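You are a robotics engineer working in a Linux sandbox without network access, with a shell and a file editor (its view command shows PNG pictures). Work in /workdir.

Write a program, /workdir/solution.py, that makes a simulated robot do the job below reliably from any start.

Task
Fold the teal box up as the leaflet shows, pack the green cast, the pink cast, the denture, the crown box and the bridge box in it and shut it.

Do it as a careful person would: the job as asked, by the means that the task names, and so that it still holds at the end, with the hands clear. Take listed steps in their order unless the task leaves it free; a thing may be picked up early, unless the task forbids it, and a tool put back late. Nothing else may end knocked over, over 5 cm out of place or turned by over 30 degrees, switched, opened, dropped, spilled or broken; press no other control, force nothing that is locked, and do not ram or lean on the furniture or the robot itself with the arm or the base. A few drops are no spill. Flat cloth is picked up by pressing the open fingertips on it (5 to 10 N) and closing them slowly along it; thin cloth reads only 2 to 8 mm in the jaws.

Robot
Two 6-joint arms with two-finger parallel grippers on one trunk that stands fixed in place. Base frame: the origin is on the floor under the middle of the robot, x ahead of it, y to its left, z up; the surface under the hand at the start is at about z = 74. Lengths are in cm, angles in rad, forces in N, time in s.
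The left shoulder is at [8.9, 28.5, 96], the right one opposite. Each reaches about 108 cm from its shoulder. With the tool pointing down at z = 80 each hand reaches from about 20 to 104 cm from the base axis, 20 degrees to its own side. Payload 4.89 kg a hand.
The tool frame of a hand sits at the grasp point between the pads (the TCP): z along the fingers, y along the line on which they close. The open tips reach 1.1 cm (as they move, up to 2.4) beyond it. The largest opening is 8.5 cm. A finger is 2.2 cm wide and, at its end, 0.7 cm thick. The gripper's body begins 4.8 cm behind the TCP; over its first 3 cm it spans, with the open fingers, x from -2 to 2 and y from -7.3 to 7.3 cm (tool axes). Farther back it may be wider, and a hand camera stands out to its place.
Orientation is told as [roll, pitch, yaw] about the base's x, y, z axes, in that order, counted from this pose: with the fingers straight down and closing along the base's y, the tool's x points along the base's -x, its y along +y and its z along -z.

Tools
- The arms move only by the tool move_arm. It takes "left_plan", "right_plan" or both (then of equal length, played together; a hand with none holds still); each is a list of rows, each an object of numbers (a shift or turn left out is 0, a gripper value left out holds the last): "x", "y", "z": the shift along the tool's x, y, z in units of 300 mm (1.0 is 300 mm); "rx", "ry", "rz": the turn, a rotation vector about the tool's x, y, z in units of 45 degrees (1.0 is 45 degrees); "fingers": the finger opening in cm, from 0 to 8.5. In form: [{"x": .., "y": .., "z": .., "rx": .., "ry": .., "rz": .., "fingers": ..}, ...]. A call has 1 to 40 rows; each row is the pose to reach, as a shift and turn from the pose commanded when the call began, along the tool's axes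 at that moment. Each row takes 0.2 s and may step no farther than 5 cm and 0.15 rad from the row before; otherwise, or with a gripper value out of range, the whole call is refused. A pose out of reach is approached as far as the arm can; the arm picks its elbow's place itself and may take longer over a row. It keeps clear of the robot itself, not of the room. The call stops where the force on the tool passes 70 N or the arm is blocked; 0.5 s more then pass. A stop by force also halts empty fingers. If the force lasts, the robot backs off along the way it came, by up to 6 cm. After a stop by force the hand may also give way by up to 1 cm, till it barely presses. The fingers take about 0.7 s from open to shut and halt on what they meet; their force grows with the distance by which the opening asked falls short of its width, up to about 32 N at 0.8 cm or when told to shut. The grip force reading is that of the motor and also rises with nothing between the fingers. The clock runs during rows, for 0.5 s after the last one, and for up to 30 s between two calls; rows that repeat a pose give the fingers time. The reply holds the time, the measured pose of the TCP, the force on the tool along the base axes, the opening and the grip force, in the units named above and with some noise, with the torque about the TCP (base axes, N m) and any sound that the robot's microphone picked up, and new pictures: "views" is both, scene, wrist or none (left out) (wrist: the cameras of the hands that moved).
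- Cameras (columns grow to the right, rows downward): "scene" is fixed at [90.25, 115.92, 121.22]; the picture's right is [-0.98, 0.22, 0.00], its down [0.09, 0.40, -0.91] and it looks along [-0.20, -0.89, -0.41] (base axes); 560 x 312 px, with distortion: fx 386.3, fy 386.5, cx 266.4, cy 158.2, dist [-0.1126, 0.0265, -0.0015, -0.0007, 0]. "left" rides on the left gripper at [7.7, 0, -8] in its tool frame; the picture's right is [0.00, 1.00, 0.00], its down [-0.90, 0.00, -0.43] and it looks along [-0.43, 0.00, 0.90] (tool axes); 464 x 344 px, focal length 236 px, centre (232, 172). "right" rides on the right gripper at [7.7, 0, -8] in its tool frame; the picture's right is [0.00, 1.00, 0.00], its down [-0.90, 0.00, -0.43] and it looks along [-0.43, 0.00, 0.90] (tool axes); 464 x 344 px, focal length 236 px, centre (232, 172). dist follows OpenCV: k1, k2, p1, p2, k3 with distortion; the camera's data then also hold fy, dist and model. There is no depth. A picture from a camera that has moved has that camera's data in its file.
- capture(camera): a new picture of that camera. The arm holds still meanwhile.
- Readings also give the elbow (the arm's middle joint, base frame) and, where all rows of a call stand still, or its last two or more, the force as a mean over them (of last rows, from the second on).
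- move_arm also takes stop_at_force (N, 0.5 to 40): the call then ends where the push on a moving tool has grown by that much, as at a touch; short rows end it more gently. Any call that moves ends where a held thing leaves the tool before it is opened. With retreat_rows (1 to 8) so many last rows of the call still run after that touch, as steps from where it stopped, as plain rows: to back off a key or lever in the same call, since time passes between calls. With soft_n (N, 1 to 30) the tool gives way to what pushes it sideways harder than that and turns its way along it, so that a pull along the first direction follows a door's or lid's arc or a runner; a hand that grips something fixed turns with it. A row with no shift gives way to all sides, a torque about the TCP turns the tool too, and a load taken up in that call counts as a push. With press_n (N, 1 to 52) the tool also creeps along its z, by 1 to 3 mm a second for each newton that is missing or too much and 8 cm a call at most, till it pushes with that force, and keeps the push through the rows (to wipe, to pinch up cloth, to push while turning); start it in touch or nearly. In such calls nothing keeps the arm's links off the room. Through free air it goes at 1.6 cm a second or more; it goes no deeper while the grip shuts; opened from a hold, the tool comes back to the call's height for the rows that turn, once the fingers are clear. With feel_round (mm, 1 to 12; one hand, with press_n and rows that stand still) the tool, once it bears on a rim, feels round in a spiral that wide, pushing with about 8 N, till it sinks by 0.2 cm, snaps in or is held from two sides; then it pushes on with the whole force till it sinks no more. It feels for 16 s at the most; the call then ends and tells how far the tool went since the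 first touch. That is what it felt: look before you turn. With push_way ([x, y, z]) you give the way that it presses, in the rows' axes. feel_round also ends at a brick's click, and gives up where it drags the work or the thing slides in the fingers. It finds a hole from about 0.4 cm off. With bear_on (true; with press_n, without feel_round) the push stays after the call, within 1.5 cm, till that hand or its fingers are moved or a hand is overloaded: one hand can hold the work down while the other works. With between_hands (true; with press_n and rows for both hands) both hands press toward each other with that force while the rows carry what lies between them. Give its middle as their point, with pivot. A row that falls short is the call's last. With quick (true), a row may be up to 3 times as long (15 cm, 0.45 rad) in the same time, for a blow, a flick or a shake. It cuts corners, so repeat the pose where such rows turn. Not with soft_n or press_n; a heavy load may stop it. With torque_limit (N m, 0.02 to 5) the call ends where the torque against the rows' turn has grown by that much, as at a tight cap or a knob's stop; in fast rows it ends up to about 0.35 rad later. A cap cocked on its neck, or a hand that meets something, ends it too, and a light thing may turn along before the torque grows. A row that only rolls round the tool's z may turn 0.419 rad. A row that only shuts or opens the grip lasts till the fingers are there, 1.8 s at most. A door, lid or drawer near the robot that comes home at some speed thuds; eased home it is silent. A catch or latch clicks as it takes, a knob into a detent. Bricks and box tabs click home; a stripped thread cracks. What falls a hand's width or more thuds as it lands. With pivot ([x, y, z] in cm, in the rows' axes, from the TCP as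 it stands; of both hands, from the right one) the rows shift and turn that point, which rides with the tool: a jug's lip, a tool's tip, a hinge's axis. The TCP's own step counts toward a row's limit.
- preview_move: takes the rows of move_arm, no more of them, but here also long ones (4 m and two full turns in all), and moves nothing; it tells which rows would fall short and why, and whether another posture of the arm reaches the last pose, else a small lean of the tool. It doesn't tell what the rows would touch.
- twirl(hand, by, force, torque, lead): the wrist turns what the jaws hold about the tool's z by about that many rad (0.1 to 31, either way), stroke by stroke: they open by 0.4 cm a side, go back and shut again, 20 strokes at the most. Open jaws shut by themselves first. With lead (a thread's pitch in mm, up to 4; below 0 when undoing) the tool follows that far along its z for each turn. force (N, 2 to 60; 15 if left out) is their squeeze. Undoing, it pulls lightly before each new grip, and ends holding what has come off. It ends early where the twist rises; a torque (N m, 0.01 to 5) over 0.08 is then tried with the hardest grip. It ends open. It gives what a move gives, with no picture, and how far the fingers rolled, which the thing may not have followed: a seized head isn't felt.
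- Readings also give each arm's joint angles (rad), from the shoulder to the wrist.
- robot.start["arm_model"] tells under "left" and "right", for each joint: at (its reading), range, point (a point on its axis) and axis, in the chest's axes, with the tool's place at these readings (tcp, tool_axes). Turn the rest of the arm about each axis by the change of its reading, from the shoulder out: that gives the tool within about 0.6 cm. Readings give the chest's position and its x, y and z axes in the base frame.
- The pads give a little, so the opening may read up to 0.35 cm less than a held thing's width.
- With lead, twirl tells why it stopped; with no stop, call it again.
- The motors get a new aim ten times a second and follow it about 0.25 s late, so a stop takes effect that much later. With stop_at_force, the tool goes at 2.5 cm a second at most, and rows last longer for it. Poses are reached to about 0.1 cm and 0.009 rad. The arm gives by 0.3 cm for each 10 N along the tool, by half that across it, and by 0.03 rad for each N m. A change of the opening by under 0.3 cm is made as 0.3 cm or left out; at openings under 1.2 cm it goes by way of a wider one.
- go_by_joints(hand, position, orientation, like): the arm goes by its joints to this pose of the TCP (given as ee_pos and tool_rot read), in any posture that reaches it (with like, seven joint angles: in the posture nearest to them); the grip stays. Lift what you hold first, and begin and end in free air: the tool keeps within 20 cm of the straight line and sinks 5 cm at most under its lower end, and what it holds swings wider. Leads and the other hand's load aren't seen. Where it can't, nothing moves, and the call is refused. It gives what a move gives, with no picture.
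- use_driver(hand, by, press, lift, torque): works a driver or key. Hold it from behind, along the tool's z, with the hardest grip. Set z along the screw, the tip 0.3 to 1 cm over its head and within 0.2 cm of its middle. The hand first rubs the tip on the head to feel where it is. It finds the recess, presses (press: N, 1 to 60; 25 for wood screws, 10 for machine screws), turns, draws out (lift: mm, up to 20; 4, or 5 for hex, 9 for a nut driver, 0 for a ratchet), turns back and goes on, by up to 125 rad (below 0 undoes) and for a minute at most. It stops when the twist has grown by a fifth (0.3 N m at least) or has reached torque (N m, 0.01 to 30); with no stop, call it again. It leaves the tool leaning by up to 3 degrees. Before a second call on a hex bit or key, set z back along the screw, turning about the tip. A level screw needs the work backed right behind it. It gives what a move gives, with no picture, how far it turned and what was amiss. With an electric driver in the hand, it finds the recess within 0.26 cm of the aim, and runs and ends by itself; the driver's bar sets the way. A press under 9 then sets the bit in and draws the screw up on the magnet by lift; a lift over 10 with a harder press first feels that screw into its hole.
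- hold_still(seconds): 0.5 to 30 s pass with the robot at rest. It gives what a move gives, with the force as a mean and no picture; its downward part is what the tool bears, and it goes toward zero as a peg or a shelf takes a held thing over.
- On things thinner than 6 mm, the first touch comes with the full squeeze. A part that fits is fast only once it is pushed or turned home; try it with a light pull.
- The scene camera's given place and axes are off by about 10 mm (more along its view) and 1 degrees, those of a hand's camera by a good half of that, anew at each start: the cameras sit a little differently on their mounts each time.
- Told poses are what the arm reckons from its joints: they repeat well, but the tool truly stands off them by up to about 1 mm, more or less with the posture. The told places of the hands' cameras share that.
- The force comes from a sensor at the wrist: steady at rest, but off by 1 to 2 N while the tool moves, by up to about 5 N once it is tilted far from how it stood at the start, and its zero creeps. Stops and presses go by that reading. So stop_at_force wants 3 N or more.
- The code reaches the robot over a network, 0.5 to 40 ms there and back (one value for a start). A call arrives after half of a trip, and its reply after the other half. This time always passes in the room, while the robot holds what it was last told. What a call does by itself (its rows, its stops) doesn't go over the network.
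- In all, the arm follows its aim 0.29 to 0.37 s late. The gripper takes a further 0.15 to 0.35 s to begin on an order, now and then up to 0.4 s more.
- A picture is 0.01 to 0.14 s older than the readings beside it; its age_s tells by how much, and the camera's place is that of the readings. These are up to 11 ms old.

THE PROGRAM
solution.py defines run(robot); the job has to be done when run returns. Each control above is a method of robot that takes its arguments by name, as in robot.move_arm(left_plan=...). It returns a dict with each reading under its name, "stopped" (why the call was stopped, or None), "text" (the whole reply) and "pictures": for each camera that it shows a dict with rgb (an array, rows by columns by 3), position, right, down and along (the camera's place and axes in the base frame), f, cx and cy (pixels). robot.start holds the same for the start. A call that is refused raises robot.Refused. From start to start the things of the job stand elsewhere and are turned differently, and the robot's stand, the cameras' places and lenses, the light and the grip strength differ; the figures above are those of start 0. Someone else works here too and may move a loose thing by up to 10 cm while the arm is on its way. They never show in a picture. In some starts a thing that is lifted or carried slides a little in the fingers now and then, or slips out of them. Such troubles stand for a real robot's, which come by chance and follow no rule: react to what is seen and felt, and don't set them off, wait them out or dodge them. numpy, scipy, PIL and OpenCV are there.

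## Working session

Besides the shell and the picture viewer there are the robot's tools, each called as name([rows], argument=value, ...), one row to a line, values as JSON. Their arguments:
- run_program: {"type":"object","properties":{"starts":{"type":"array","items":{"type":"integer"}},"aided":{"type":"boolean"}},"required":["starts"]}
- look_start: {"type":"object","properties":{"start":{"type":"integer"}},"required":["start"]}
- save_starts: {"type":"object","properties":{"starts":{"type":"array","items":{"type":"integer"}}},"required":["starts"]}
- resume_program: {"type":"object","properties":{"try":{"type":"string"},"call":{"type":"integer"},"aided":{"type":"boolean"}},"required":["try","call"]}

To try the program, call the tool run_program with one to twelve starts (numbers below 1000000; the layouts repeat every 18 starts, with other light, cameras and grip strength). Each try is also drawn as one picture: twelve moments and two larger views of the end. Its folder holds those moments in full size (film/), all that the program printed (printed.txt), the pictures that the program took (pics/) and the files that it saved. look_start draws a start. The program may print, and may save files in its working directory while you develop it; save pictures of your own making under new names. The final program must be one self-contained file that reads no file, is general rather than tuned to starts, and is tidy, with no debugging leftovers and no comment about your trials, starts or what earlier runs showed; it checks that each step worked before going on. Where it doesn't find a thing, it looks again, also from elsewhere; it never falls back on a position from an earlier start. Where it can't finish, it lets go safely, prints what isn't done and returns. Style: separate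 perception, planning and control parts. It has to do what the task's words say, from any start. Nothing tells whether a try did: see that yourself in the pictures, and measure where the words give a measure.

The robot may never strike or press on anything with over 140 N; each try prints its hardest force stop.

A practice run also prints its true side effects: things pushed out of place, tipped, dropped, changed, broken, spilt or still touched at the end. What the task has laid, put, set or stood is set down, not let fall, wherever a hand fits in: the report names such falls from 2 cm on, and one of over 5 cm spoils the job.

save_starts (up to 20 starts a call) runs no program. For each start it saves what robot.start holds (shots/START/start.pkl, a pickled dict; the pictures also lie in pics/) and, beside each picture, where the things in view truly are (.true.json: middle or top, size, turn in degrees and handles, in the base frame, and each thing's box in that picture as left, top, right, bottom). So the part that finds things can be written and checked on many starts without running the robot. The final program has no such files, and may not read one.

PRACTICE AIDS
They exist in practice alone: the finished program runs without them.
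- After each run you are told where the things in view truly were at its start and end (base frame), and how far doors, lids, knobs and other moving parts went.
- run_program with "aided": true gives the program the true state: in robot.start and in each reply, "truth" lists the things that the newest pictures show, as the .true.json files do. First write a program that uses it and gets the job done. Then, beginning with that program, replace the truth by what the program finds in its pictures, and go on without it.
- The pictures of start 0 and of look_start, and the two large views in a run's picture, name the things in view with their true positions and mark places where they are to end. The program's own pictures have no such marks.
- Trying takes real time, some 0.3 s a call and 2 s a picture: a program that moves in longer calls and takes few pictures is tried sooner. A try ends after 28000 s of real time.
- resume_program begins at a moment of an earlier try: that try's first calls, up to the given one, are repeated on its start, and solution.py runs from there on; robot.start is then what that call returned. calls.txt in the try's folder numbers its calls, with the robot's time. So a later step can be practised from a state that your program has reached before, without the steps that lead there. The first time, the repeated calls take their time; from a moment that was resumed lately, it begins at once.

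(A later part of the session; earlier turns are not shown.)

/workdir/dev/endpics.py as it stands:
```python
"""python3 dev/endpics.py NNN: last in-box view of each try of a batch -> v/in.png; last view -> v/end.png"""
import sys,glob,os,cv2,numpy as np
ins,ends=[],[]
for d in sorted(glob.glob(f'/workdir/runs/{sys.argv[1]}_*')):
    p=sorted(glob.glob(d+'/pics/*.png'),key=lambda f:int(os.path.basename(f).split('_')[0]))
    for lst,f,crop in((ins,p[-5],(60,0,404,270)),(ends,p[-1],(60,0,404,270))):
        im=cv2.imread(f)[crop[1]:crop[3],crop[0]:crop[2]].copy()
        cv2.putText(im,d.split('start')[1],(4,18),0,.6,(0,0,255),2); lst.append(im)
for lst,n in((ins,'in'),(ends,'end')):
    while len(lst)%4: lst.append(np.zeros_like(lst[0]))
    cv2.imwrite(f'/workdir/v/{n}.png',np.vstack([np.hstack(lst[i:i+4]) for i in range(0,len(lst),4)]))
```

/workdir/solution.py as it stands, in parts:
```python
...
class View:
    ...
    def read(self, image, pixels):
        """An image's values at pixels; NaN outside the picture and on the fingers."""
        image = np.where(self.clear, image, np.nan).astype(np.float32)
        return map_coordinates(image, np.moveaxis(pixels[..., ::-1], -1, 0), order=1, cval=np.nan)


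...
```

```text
truly, parts that move: teal box left back ear turns from 90 (shut) to 0 (open) degrees: 0 at the start, -65.5 to 146.7 on the way, 89.5 at the end; teal box left lid wing turns from 90 (shut) to 0 (open) degrees: 0 at the start, 0 to 119.4 on the way, 88.2 at the end; teal box left side turns from 90 (shut) to 0 (open) degrees: 0 at the start, 0 to 157 on the way, 90 at the end; teal box inner wall turns from 90 (shut) to 0 (open) degrees: -0 at the start, -0 to 109.1 on the way, 87.9 at the end; teal box wall top turns from 90 (shut) to 0 (open) degrees: -0 at the start, -0 to 98.4 on the way, 91.3 at the end; teal box back wall turns from 90 (shut) to 0 (open) degrees: -0 at the start, -0 to 90.4 on the way, 87.6 at the end; teal box lid turns from 90 (shut) to 0 (open) degrees: 0 at the start, -0.2 to 90.9 on the way, 90.9 at the end; teal box front wall turns from 90 (shut) to 0 (open) degrees: -0 at the start, -0 to 90.8 on the way, 89.5 at the end
The box is folded, packed and shut.

start 420: the program ran to its end; ended at 918 s after 463 calls; force stops 0; side effects: none; picture: runs/085_start420/film.png
truly, at the start (base frame, cm): teal box middle [83.1, 30.0, 74.1], turned 148.0 degrees; green cast middle [111.5, 49.6, 75.3], turned 36.0 degrees; teal box inside top [83.1, 29.9, 74.3], turned 148.0 degrees; pink cast middle [106.8, 60.3, 75.3], turned 71.0 degrees; denture middle [64.3, -11.4, 75.0], turned 49.0 degrees; crown box middle [45.4, 8.5, 75.1], turned 133.0 degrees; bridge box middle [48.6, -0.4, 75.1], turned 35.0 degrees; teal box lid flap middle [66.8, 3.4, 74.1], turned to 0.0 degrees (shut 90.0, open 0.0); teal box right lid wing middle [62.2, 17.5, 74.1], turned to 0.0 degrees (shut 90.0, open 0.0);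 teal box lid middle [72.0, 11.9, 74.1], turned to 0.0 degrees (shut 90.0, open 0.0); teal box left lid wing middle [81.4, 5.6, 74.1], turned to 0.0 degrees (shut 90.0, open 0.0); teal box right side middle [72.6, 36.5, 74.1], turned to 0.0 degrees (shut 90.0, open 0.0); teal box right back ear middle [66.9, 27.4, 74.1], turned to 0.0 degrees (shut 90.0, open 0.0); teal box back wall middle [77.4, 20.7, 74.1], turned to -0.0 degrees (shut 90.0, open 0.0); teal box right front ear middle [78.2, 45.7, 74.1], turned to -0.0 degrees (shut 90.0, open 0.0)
truly, at the end (base frame, cm): teal box left lid wing middle [50.3, 6.9, 77.7], turned to 88.2 degrees (shut 90.0, open 0.0); teal box right lid wing middle [61.8, -7.7, 77.7], turned to 88.2 degrees (shut 90.0, open 0.0); teal box left side middle [49.8, 7.0, 76.9], turned to 90.0 degrees (shut 90.0, open 0.0); teal box right side middle [61.7, -8.2, 76.9], turned to 90.3 degrees (shut 90.0, open 0.0); teal box lid middle [56.4, -0.1, 79.8], turned to 91.5 degrees (shut 90.0, open 0.0); teal box wall top middle [49.6, -5.4, 79.7], turned to 90.5 degrees (shut 90.0, open 0.0); teal box back wall middle [62.3, 4.5, 76.9], turned to 87.6 degrees (shut 90.0, open 0.0); teal box inner wall middle [49.9, -5.2, 76.9], turned to 88.8 degrees (shut 90.0, open 0.0); teal box front wall middle [49.4, -5.6, 76.9], turned to 89.5 degrees (shut 90.0, open 0.0)
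truly, parts that move: teal box lid flap turns from 90 (shut) to 0 (open) degrees: 0 at the start, 0 to 109.2 on the way, 88.2 at the end; teal box right lid wing turns from 90 (shut) to 0 (open) degrees: 0 at the start, -0.8 to 110.5 on the way, 88.2 at the end; teal box lid turns from 90 (shut) to 0 (open) degrees: 0 at the start, -0.1 to 91.5 on the way, 91.5 at the end; teal box left lid wing turns from 90 (shut) to 0 (open) degrees: 0 at the start, 0 to 119.2 on the way, 88.2 at the end; teal box right side turns from 90 (shut) to 0 (open) degrees: 0 at the start, 0 to 157.3 on the way, 90.3 at the end; teal box right back ear turns from 90 (shut) to 0 (open) degrees: 0 at the start, -66.3 to 149 on the way, 89.5 at the end; teal box back wall turns from 90 (shut) to 0 (open) degrees: -0 at the start, -0 to 90.4 on the way, 87.6 at the end; teal box right front ear turns from 90 (shut) to 0 (open) degrees: -0 at the start, -66.4 to 143.9 on the way, 89.6 at the end
The box is folded, packed and shut.

start 421: the program ran to its end; ended at 873 s after 430 calls; force stops 0; side effects: none; picture: runs/085_start421/film.png
truly, at the start (base frame, cm): teal box middle [73.6, 23.9, 74.1], turned -64.0 degrees; green cast middle [97.5, 57.7, 75.3], turned 9.0 degrees; teal box inside top [73.7, 24.0, 74.3], turned -64.0 degrees; pink cast middle [105.0, 49.7, 75.3], turned -164.0 degrees; denture middle [50.1, -5.4, 75.0], turned 131.0 degrees; crown box middle [48.4, 13.1, 75.1], turned -121.0 degrees; bridge box middle [62.7, -3.7, 75.1], turned -34.0 degrees; teal box left side middle [68.2, 35.1, 74.1], turned to 0.0 degrees (shut 90.0, open 0.0); teal box left front ear middle [58.5, 30.4, 74.1], turned to -0.0 degrees (shut 90.0, open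 0.0); teal box left back ear middle [77.9, 39.7, 74.1], turned to 0.0 degrees (shut 90.0, open 0.0); teal box right front ear middle [69.2, 8.1, 74.1], turned to -0.0 degrees (shut 90.0, open 0.0); teal box left lid wing middle [88.2, 43.5, 74.1], turned to 0.0 degrees (shut 90.0, open 0.0); teal box inner wall middle [58.2, 16.5, 74.1], turned to -0.0 degrees (shut 90.0, open 0.0); teal box front wall middle [63.7, 19.2, 74.1], turned to -0.0 degrees (shut 90.0, open 0.0); teal box back wall middle [83.4, 28.6, 74.1], turned to -0.0 degrees (shut 90.0, open 0.0); teal box wall top middle [60.9, 17.8, 74.1], turned to -0.0 degrees (shut 90.0, open 0.0)
truly, at the end (base frame, cm): teal box middle [54.4, 0.6, 74.1], turned -53.0 degrees; teal box left lid wing middle [49.0, 8.2, 77.7], turned to 88.2 degrees (shut 90.0, open 0.0); teal box right lid wing middle [60.3, -6.5, 77.7], turned to 88.2 degrees (shut 90.0, open 0.0); teal box left side middle [48.5, 8.3, 76.9], turned to 90.2 degrees (shut 90.0, open 0.0); teal box right side middle [60.2, -7.0, 76.9], turned to 90.2 degrees (shut 90.0, open 0.0); teal box lid middle [55.0, 1.1, 79.8], turned to 91.0 degrees (shut 90.0, open 0.0); teal box wall top middle [48.1, -4.2, 79.7], turned to 89.9 degrees (shut 90.0, open 0.0); teal box back wall middle [60.9, 5.7, 76.9], turned to 87.6 degrees (shut 90.0, open 0.0); teal box lid flap middle [48.8, -3.7, 77.7], turned to 88.5 degrees (shut 90.0, open 0.0); teal box inner wall middle [48.4, -3.9, 76.9], turned to 89.4 degrees (shut 90.0, open 0.0); teal box front wall middle [47.9, -4.4, 76.9], turned to 89.5 degrees (shut 90.0, open 0.0)
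truly, parts that move: teal box left side turns from 90 (shut) to 0 (open) degrees: 0 at the start, 0 to 157.4 on the way, 90.2 at the end; teal box left front ear turns from 90 (shut) to 0 (open) degrees: -0 at the start, -66.7 to 143.7 on the way, 89.6 at the end; teal box left back ear turns from 90 (shut) to 0 (open) degrees: 0 at the start, -66.7 to 147 on the way, 89.5 at the end; teal box right front ear turns from 90 (shut) to 0 (open) degrees: -0 at the start, -68.1 to 144.4 on the way, 89.6 at the end; teal box left lid wing turns from 90 (shut) to 0 (open) degrees: 0 at the start, 0 to 119.6 on the way, 88.2 at the end; teal box inner wall turns from 90 (shut) to 0 (open) degrees: -0 at the start, -0 to 108.7 on the way, 89.4 at the end; teal box front wall turns from 90 (shut) to 0 (open) degrees: -0 at the start, -0 to 90.8 on the way, 89.5 at the end; teal box back wall turns from 90 (shut) to 0 (open) degrees: -0 at the start, -0 to 90.4 on the way, 87.6 at the end
The bridge box has slipped out of the fingers.
The box is folded, packed and shut.

start 422: the program ran to its end; ended at 863 s after 420 calls; force stops 0; side effects: none; picture: runs/085_start422/film.png
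truly, at the start (base frame, cm): teal box middle [74.7, 27.1, 74.1], turned -48.0 degrees; green cast middle [98.0, 60.3, 75.3], turned -131.0 degrees; teal box inside top [74.9, 27.2, 74.3], turned -48.0 degrees; pink cast middle [112.3, 45.9, 75.3], turned 90.0 degrees; denture middle [54.0, -12.4, 75.0], turned -65.0 degrees; crown box middle [51.7, 16.1, 75.1], turned 149.0 degrees; bridge box middle [54.8, 0.1, 75.1], turned 150.0 degrees; teal box left front ear middle [58.4, 29.0, 74.1], turned to -0.0 degrees (shut 90.0, open 0.0); teal box left side middle [66.3, 36.3, 74.1], turned to -0.0 degrees (shut 90.0, open 0.0); teal box inner wall middle [62.2, 15.6, 74.1], turned to -0.0 degrees (shut 90.0, open 0.0); teal box right front ear middle [75.2, 10.7, 74.1], turned to -0.0 degrees (shut 90.0, open 0.0); teal box wall top middle [64.4, 17.7, 74.1], turned to -0.0 degrees (shut 90.0, open 0.0); teal box left back ear middle [74.3, 43.5, 74.1], turned to 0.0 degrees (shut 90.0, open 0.0); teal box front wall middle [66.7, 19.7, 74.1], turned to -0.0 degrees (shut 90.0, open 0.0)
truly, at the end (base frame, cm): teal box left lid wing middle [50.5, 7.2, 77.7], turned to 88.2 degrees (shut 90.0, open 0.0); teal box right lid wing middle [61.3, -7.9, 77.7], turned to 88.2 degrees (shut 90.0, open 0.0); teal box left side middle [50.0, 7.3, 76.9], turned to 90.2 degrees (shut 90.0, open 0.0); teal box right side middle [61.2, -8.4, 76.9], turned to 90.3 degrees (shut 90.0, open 0.0); teal box lid middle [56.2, -0.1, 79.8], turned to 91.1 degrees (shut 90.0, open 0.0); teal box wall top middle [49.2, -5.1, 79.6], turned to 90.6 degrees (shut 90.0, open 0.0); teal box back wall middle [62.3, 4.3, 76.9], turned to 87.6 degrees (shut 90.0, open 0.0); teal box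 inner wall middle [49.5, -4.8, 76.9], turned to 88.7 degrees (shut 90.0, open 0.0); teal box front wall middle [48.9, -5.3, 76.9], turned to 89.5 degrees (shut 90.0, open 0.0)
truly, parts that move: teal box left front ear turns from 90 (shut) to 0 (open) degrees: -0 at the start, -63.8 to 143.8 on the way, 89.6 at the end; teal box left side turns from 90 (shut) to 0 (open) degrees: -0 at the start, -0 to 156.4 on the way, 90.2 at the end; teal box inner wall turns from 90 (shut) to 0 (open) degrees: -0 at the start, -0 to 108.6 on the way, 88.7 at the end; teal box right front ear turns from 90 (shut) to 0 (open) degrees: -0 at the start, -64.5 to 144.6 on the way, 89.6 at the end; teal box wall top turns from 90 (shut) to 0 (open) degrees: -0 at the start, -0 to 98.5 on the way, 90.6 at the end; teal box left back ear turns from 90 (shut) to 0 (open) degrees: 0 at the start, -63.7 to 147.6 on the way, 89.5 at the end; teal box front wall turns from 90 (shut) to 0 (open) degrees: -0 at the start, -0 to 90.8 on the way, 89.5 at the end; teal box back wall turns from 90 (shut) to 0 (open) degrees: -0 at the start, -0 to 90.4 on the way, 87.6 at the end
The box is folded, packed and shut.

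start 423: the program ran to its end; ended at 862 s after 421 calls; force stops 0; side effects: none; picture: runs/085_start423/film.png
truly, at the start (base frame, cm): teal box middle [70.4, 24.1, 74.1], turned -35.0 degrees; green cast middle [97.1, 59.7, 75.3], turned -35.0 degrees; teal box inside top [70.5, 24.2, 74.3], turned -35.0 degrees; pink cast middle [112.1, 47.7, 75.3], turned 89.0 degrees; denture middle [50.1, 0.2, 75.0], turned -6.0 degrees; crown box middle [41.9, 4.0, 75.1], turned 147.0 degrees; bridge box middle [64.2, -2.4, 75.1], turned -61.0 degrees; teal box inner wall middle [60.6, 10.1, 74.1], turned to -0.0 degrees (shut 90.0, open 0.0); teal box wall top middle [62.4, 12.6, 74.1], turned to -0.0 degrees (shut 90.0, open 0.0); teal box left side middle [60.3, 31.2, 74.1], turned to 0.0 degrees (shut 90.0, open 0.0); teal box left back ear middle [66.5, 40.0, 74.1], turned to 0.0 degrees (shut 90.0, open 0.0); teal box front wall middle [64.2, 15.1, 74.1], turned to -0.0 degrees (shut 90.0, open 0.0); teal box right front ear middle [74.4, 8.1, 74.1], turned to -0.0 degrees (shut 90.0, open 0.0); teal box left front ear middle [54.1, 22.4, 74.1], turned to -0.0 degrees (shut 90.0, open 0.0); teal box left lid wing middle [73.6, 48.3, 74.1], turned to 0.0 degrees (shut 90.0, open 0.0); teal box back wall middle [76.7, 33.0, 74.1], turned to -0.0 degrees (shut 90.0, open 0.0)
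truly, at the end (base frame, cm): teal box left lid wing middle [48.1, 13.0, 77.7], turned to 88.1 degrees (shut 90.0, open 0.0); teal box right lid wing middle [57.2, -3.2, 77.7], turned to 88.1 degrees (shut 90.0, open 0.0); teal box left side middle [47.6, 13.2, 76.9], turned to 89.9 degrees (shut 90.0, open 0.0); teal box right side middle [57.1, -3.7, 76.9], turned to 89.9 degrees (shut 90.0, open 0.0); teal box lid middle [53.0, 5.1, 79.8], turned to 91.0 degrees (shut 90.0, open 0.0); teal box wall top middle [45.5, 0.9, 79.7], turned to 90.2 degrees (shut 90.0, open 0.0); teal box back wall middle [59.6, 8.8, 76.9], turned to 87.6 degrees (shut 90.0, open 0.0); teal box lid flap middle [46.2, 1.3, 77.7], turned to 88.5 degrees (shut 90.0, open 0.0); teal box inner wall middle [45.8, 1.1, 76.9], turned to 89.0 degrees (shut 90.0, open 0.0); teal box front wall middle [45.2, 0.8, 76.9], turned to 89.5 degrees (shut 90.0, open 0.0); leaflet middle [97.0, -2.1, 87.3], turned -145.0 degrees
truly, parts that move: teal box inner wall turns from 90 (shut) to 0 (open) degrees: -0 at the start, -0 to 108.7 on the way, 89 at the end; teal box wall top turns from 90 (shut) to 0 (open) degrees: -0 at the start, -0 to 98.4 on the way, 90.2 at the end; teal box left side turns from 90 (shut) to 0 (open) degrees: 0 at the start, 0 to 157.1 on the way, 89.9 at the end; teal box left back ear turns from 90 (shut) to 0 (open) degrees: 0 at the start, -66 to 148.7 on the way, 89.5 at the end; teal box front wall turns from 90 (shut) to 0 (open) degrees: -0 at the start, -0 to 90.7 on the way, 89.5 at the end; teal box right front ear turns from 90 (shut) to 0 (open) degrees: -0 at the start, -67.7 to 144 on the way, 89.6 at the end; teal box left front ear turns from 90 (shut) to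 0 (open) degrees: -0 at the start, -66 to 145.7 on the way, 89.6 at the end; teal box left lid wing turns from 90 (shut) to 0 (open) degrees: 0 at the start, 0 to 118.8 on the way, 88.1 at the end
The box is folded, packed and shut.

start 424: the program ran to its end; ended at 867 s after 428 calls; force stops 0; side effects: none; picture: runs/085_start424/film.png
truly, at the start (base frame, cm): teal box middle [76.0, 34.3, 74.1], turned -15.0 degrees; green cast middle [106.1, 68.1, 75.3], turned 134.0 degrees; teal box inside top [76.0, 34.5, 74.3], turned -15.0 degrees; pink cast middle [107.3, 48.9, 75.3], turned -176.0 degrees; denture middle [67.4, -4.4, 75.0], turned -79.0 degrees; crown box middle [46.0, 8.7, 75.1], turned 37.0 degrees; bridge box middle [53.0, 3.4, 75.1], turned 97.0 degrees; teal box inner wall middle [71.6, 17.8, 74.1], turned to -0.0 degrees (shut 90.0, open 0.0); teal box left back ear middle [66.7, 47.9, 74.1], turned to 0.0 degrees (shut 90.0, open 0.0); teal box left side middle [64.0, 37.5, 74.1], turned to 0.0 degrees (shut 90.0, open 0.0); teal box wall top middle [72.4, 20.8, 74.1], turned to -0.0 degrees (shut 90.0, open 0.0); teal box left front ear middle [61.3, 27.1, 74.1], turned to -0.0 degrees (shut 90.0, open 0.0); teal box left lid wing middle [70.6, 58.1, 74.1], turned to 0.0 degrees (shut 90.0, open 0.0); teal box front wall middle [73.2, 23.7, 74.1], turned to -0.0 degrees (shut 90.0, open 0.0); teal box back wall middle [78.8, 44.9, 74.1], turned to -0.0 degrees (shut 90.0, open 0.0); teal box lid middle [81.4, 54.9, 74.1], turned to -0.0 degrees (shut 90.0, open 0.0)
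truly, at the end (base frame, cm): teal box left lid wing middle [48.2, 22.1, 77.8], turned to 88.2 degrees (shut 90.0, open 0.0); teal box right lid wing middle [57.4, 6.0, 77.8], turned to 88.2 degrees (shut 90.0, open 0.0); teal box left side middle [47.8, 22.3, 76.9], turned to 90.1 degrees (shut 90.0, open 0.0); teal box right side middle [57.3, 5.6, 76.9], turned to 90.0 degrees (shut 90.0, open 0.0); teal box lid middle [53.2, 14.3, 79.9], turned to 90.8 degrees (shut 90.0, open 0.0); teal box wall top middle [45.7, 10.0, 79.6], turned to 90.6 degrees (shut 90.0, open 0.0); teal box back wall middle [59.7, 18.0, 76.9], turned to 87.6 degrees (shut 90.0, open 0.0); teal box lid flap middle [46.5, 10.4, 77.8], turned to 88.7 degrees (shut 90.0, open 0.0); teal box inner wall middle [46.1, 10.2, 76.9], turned to 88.6 degrees (shut 90.0, open 0.0); teal box front wall middle [45.4, 9.9, 76.9], turned to 89.5 degrees (shut 90.0, open 0.0); leaflet middle [94.8, 12.1, 87.3], turned -134.0 degrees
truly, parts that move: teal box inner wall turns from 90 (shut) to 0 (open) degrees: -0 at the start, -0 to 108.6 on the way, 88.6 at the end; teal box left back ear turns from 90 (shut) to 0 (open) degrees: 0 at the start, -67.2 to 147.2 on the way, 89.5 at the end; teal box left side turns from 90 (shut) to 0 (open) degrees: 0 at the start, 0 to 157.5 on the way, 90.1 at the end; teal box wall top turns from 90 (shut) to 0 (open) degrees: -0 at the start, -0 to 98.5 on the way, 90.6 at the end; teal box left front ear turns from 90 (shut) to 0 (open) degrees: -0 at the start, -67.2 to 143.7 on the way, 89.6 at the end; teal box left lid wing turns from 90 (shut) to 0 (open) degrees: 0 at the start, 0 to 119.4 on the way, 88.2 at the end; teal box front wall turns from 90 (shut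) to 0 (open) degrees: -0 at the start, -0 to 90.8 on the way, 89.5 at the end; teal box back wall turns from 90 (shut) to 0 (open) degrees: -0 at the start, -0 to 90.4 on the way, 87.6 at the end
The box is folded, packed and shut.
```

```bash
cd /workdir && python3 dev/endpics.py 085 && cmp solution.py dev/solution_v4.py && cmp solution.py runs/085_start424/solution.py && echo same; grep -h "" runs/085_*/printed.txt | sort | uniq -c; grep -n "#" solution.py | grep -v "# ====\|# ----" | head -20
```

```text
same
     12 The box is folded, packed and shut.
      1 The bridge box has slipped out of the fingers.
      1 The denture has slipped out of the fingers.
      1 The pink cast has slipped out of the fingers.
18:# Geometry
356:# Perception
812:# Planning
814:# A way is a list of waypoints; a waypoint is (tool pose, finger gap).  The ways for folding
815:# and shutting are given in the box frame.
1489:# Control
1787:# The job
```

View /workdir/v/in.png

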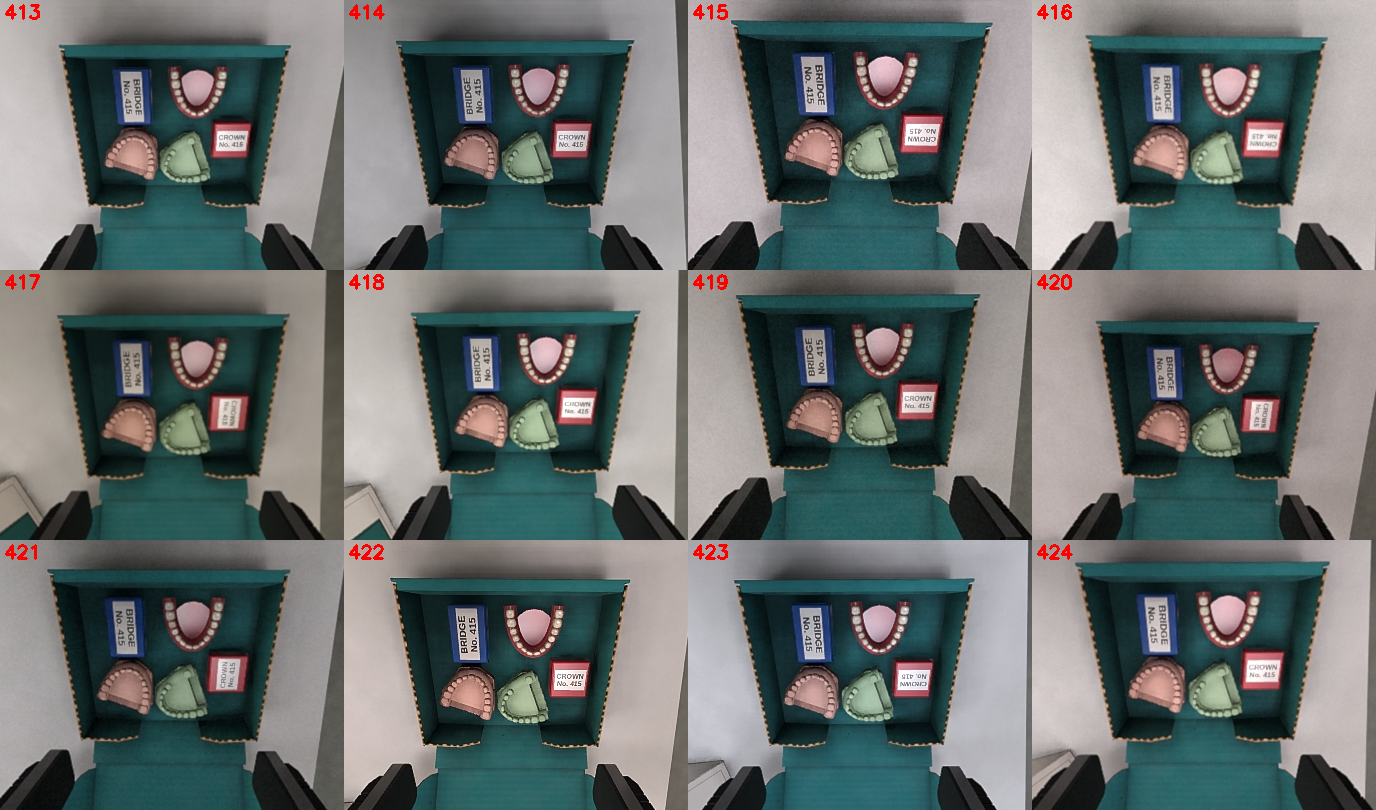

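View /workdir/v/end.png

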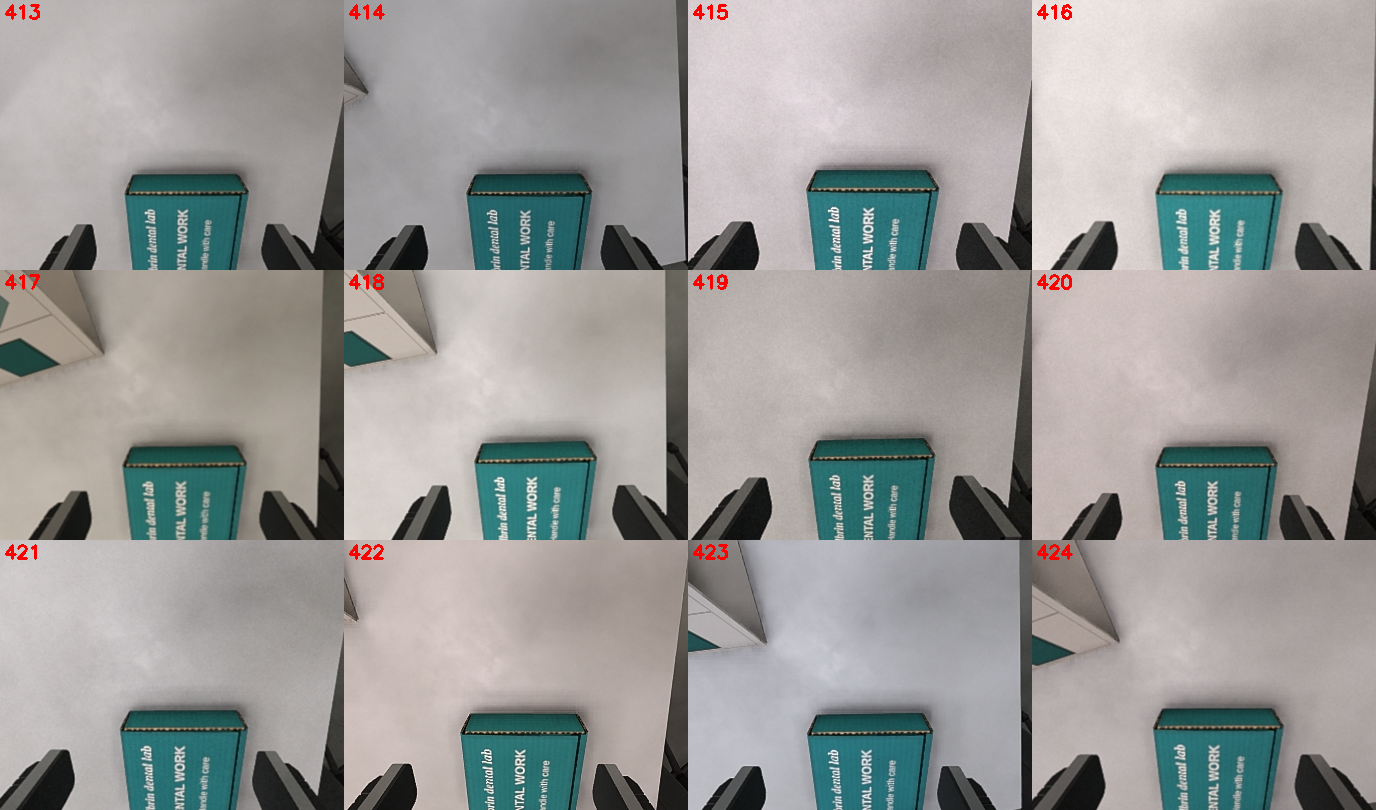

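View /workdir/runs/085_start424/film.png

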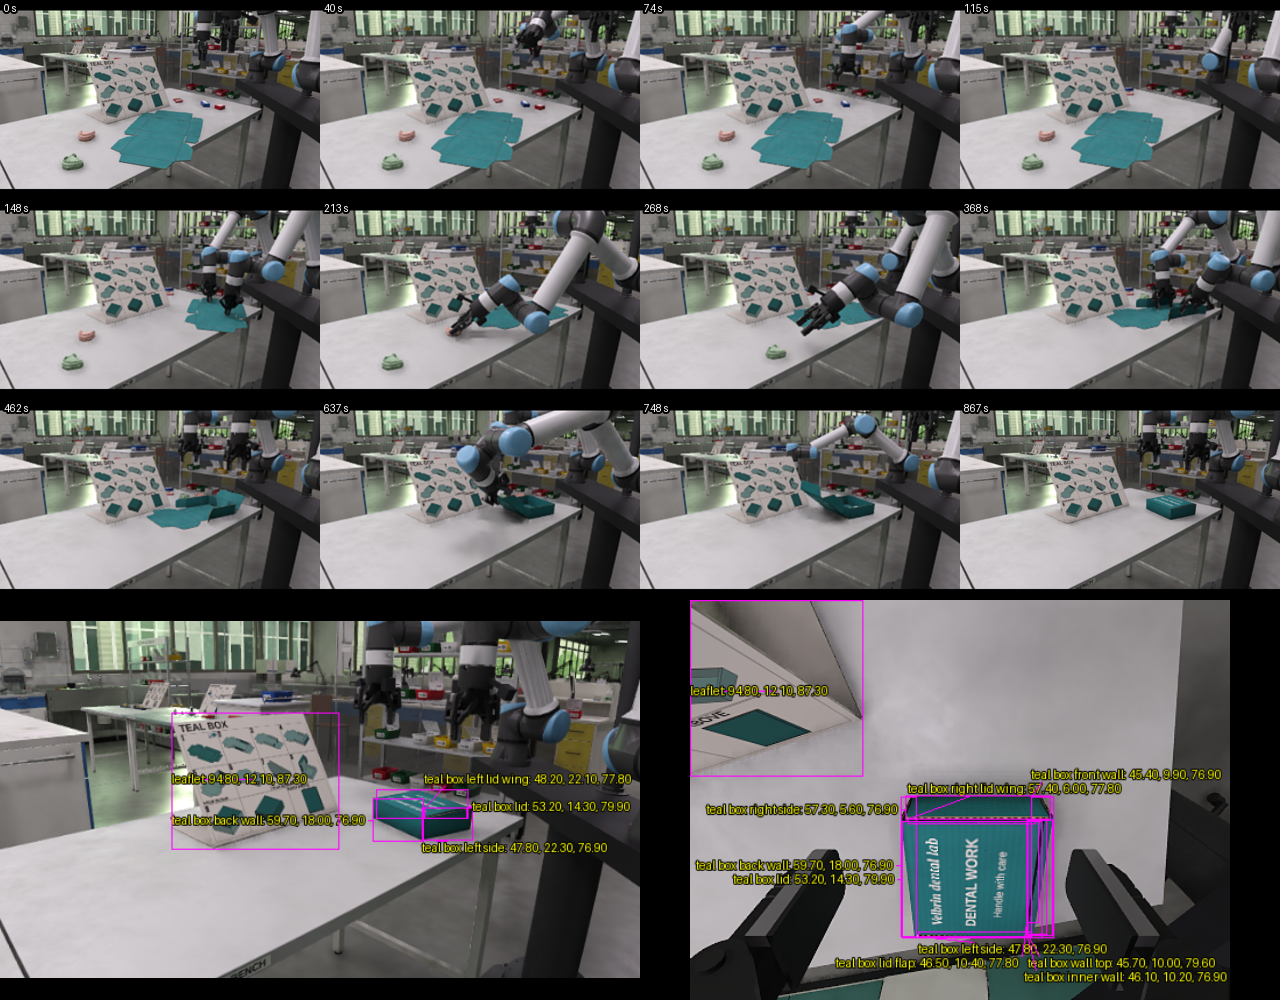

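```bash
cd /workdir && cmp solution.py dev/solution_v4.py && echo identical && python3 -c "import ast;ast.parse(open('solution.py').read());print('parses')" && wc -l solution.py && grep -nE "^import|^from" solution.py && echo '--- file access / leftovers:' && grep -nE "\bopen\(|pickle|np\.load|imread|imwrite|truth|TODO|DEBUG" solution.py || echo none
```

```text
identical
parses
2336 solution.py
7:import re
8:from dataclasses import dataclass, field, replace
9:from functools import cached_property
11:import cv2
12:import numpy as np
13:from scipy.ndimage import binary_dilation, distance_transform_edt, label, map_coordinates, maximum_filter1d
14:from scipy.optimize import least_squares
15:from scipy.spatial.transform import Rotation
--- file access / leftovers:
none
```

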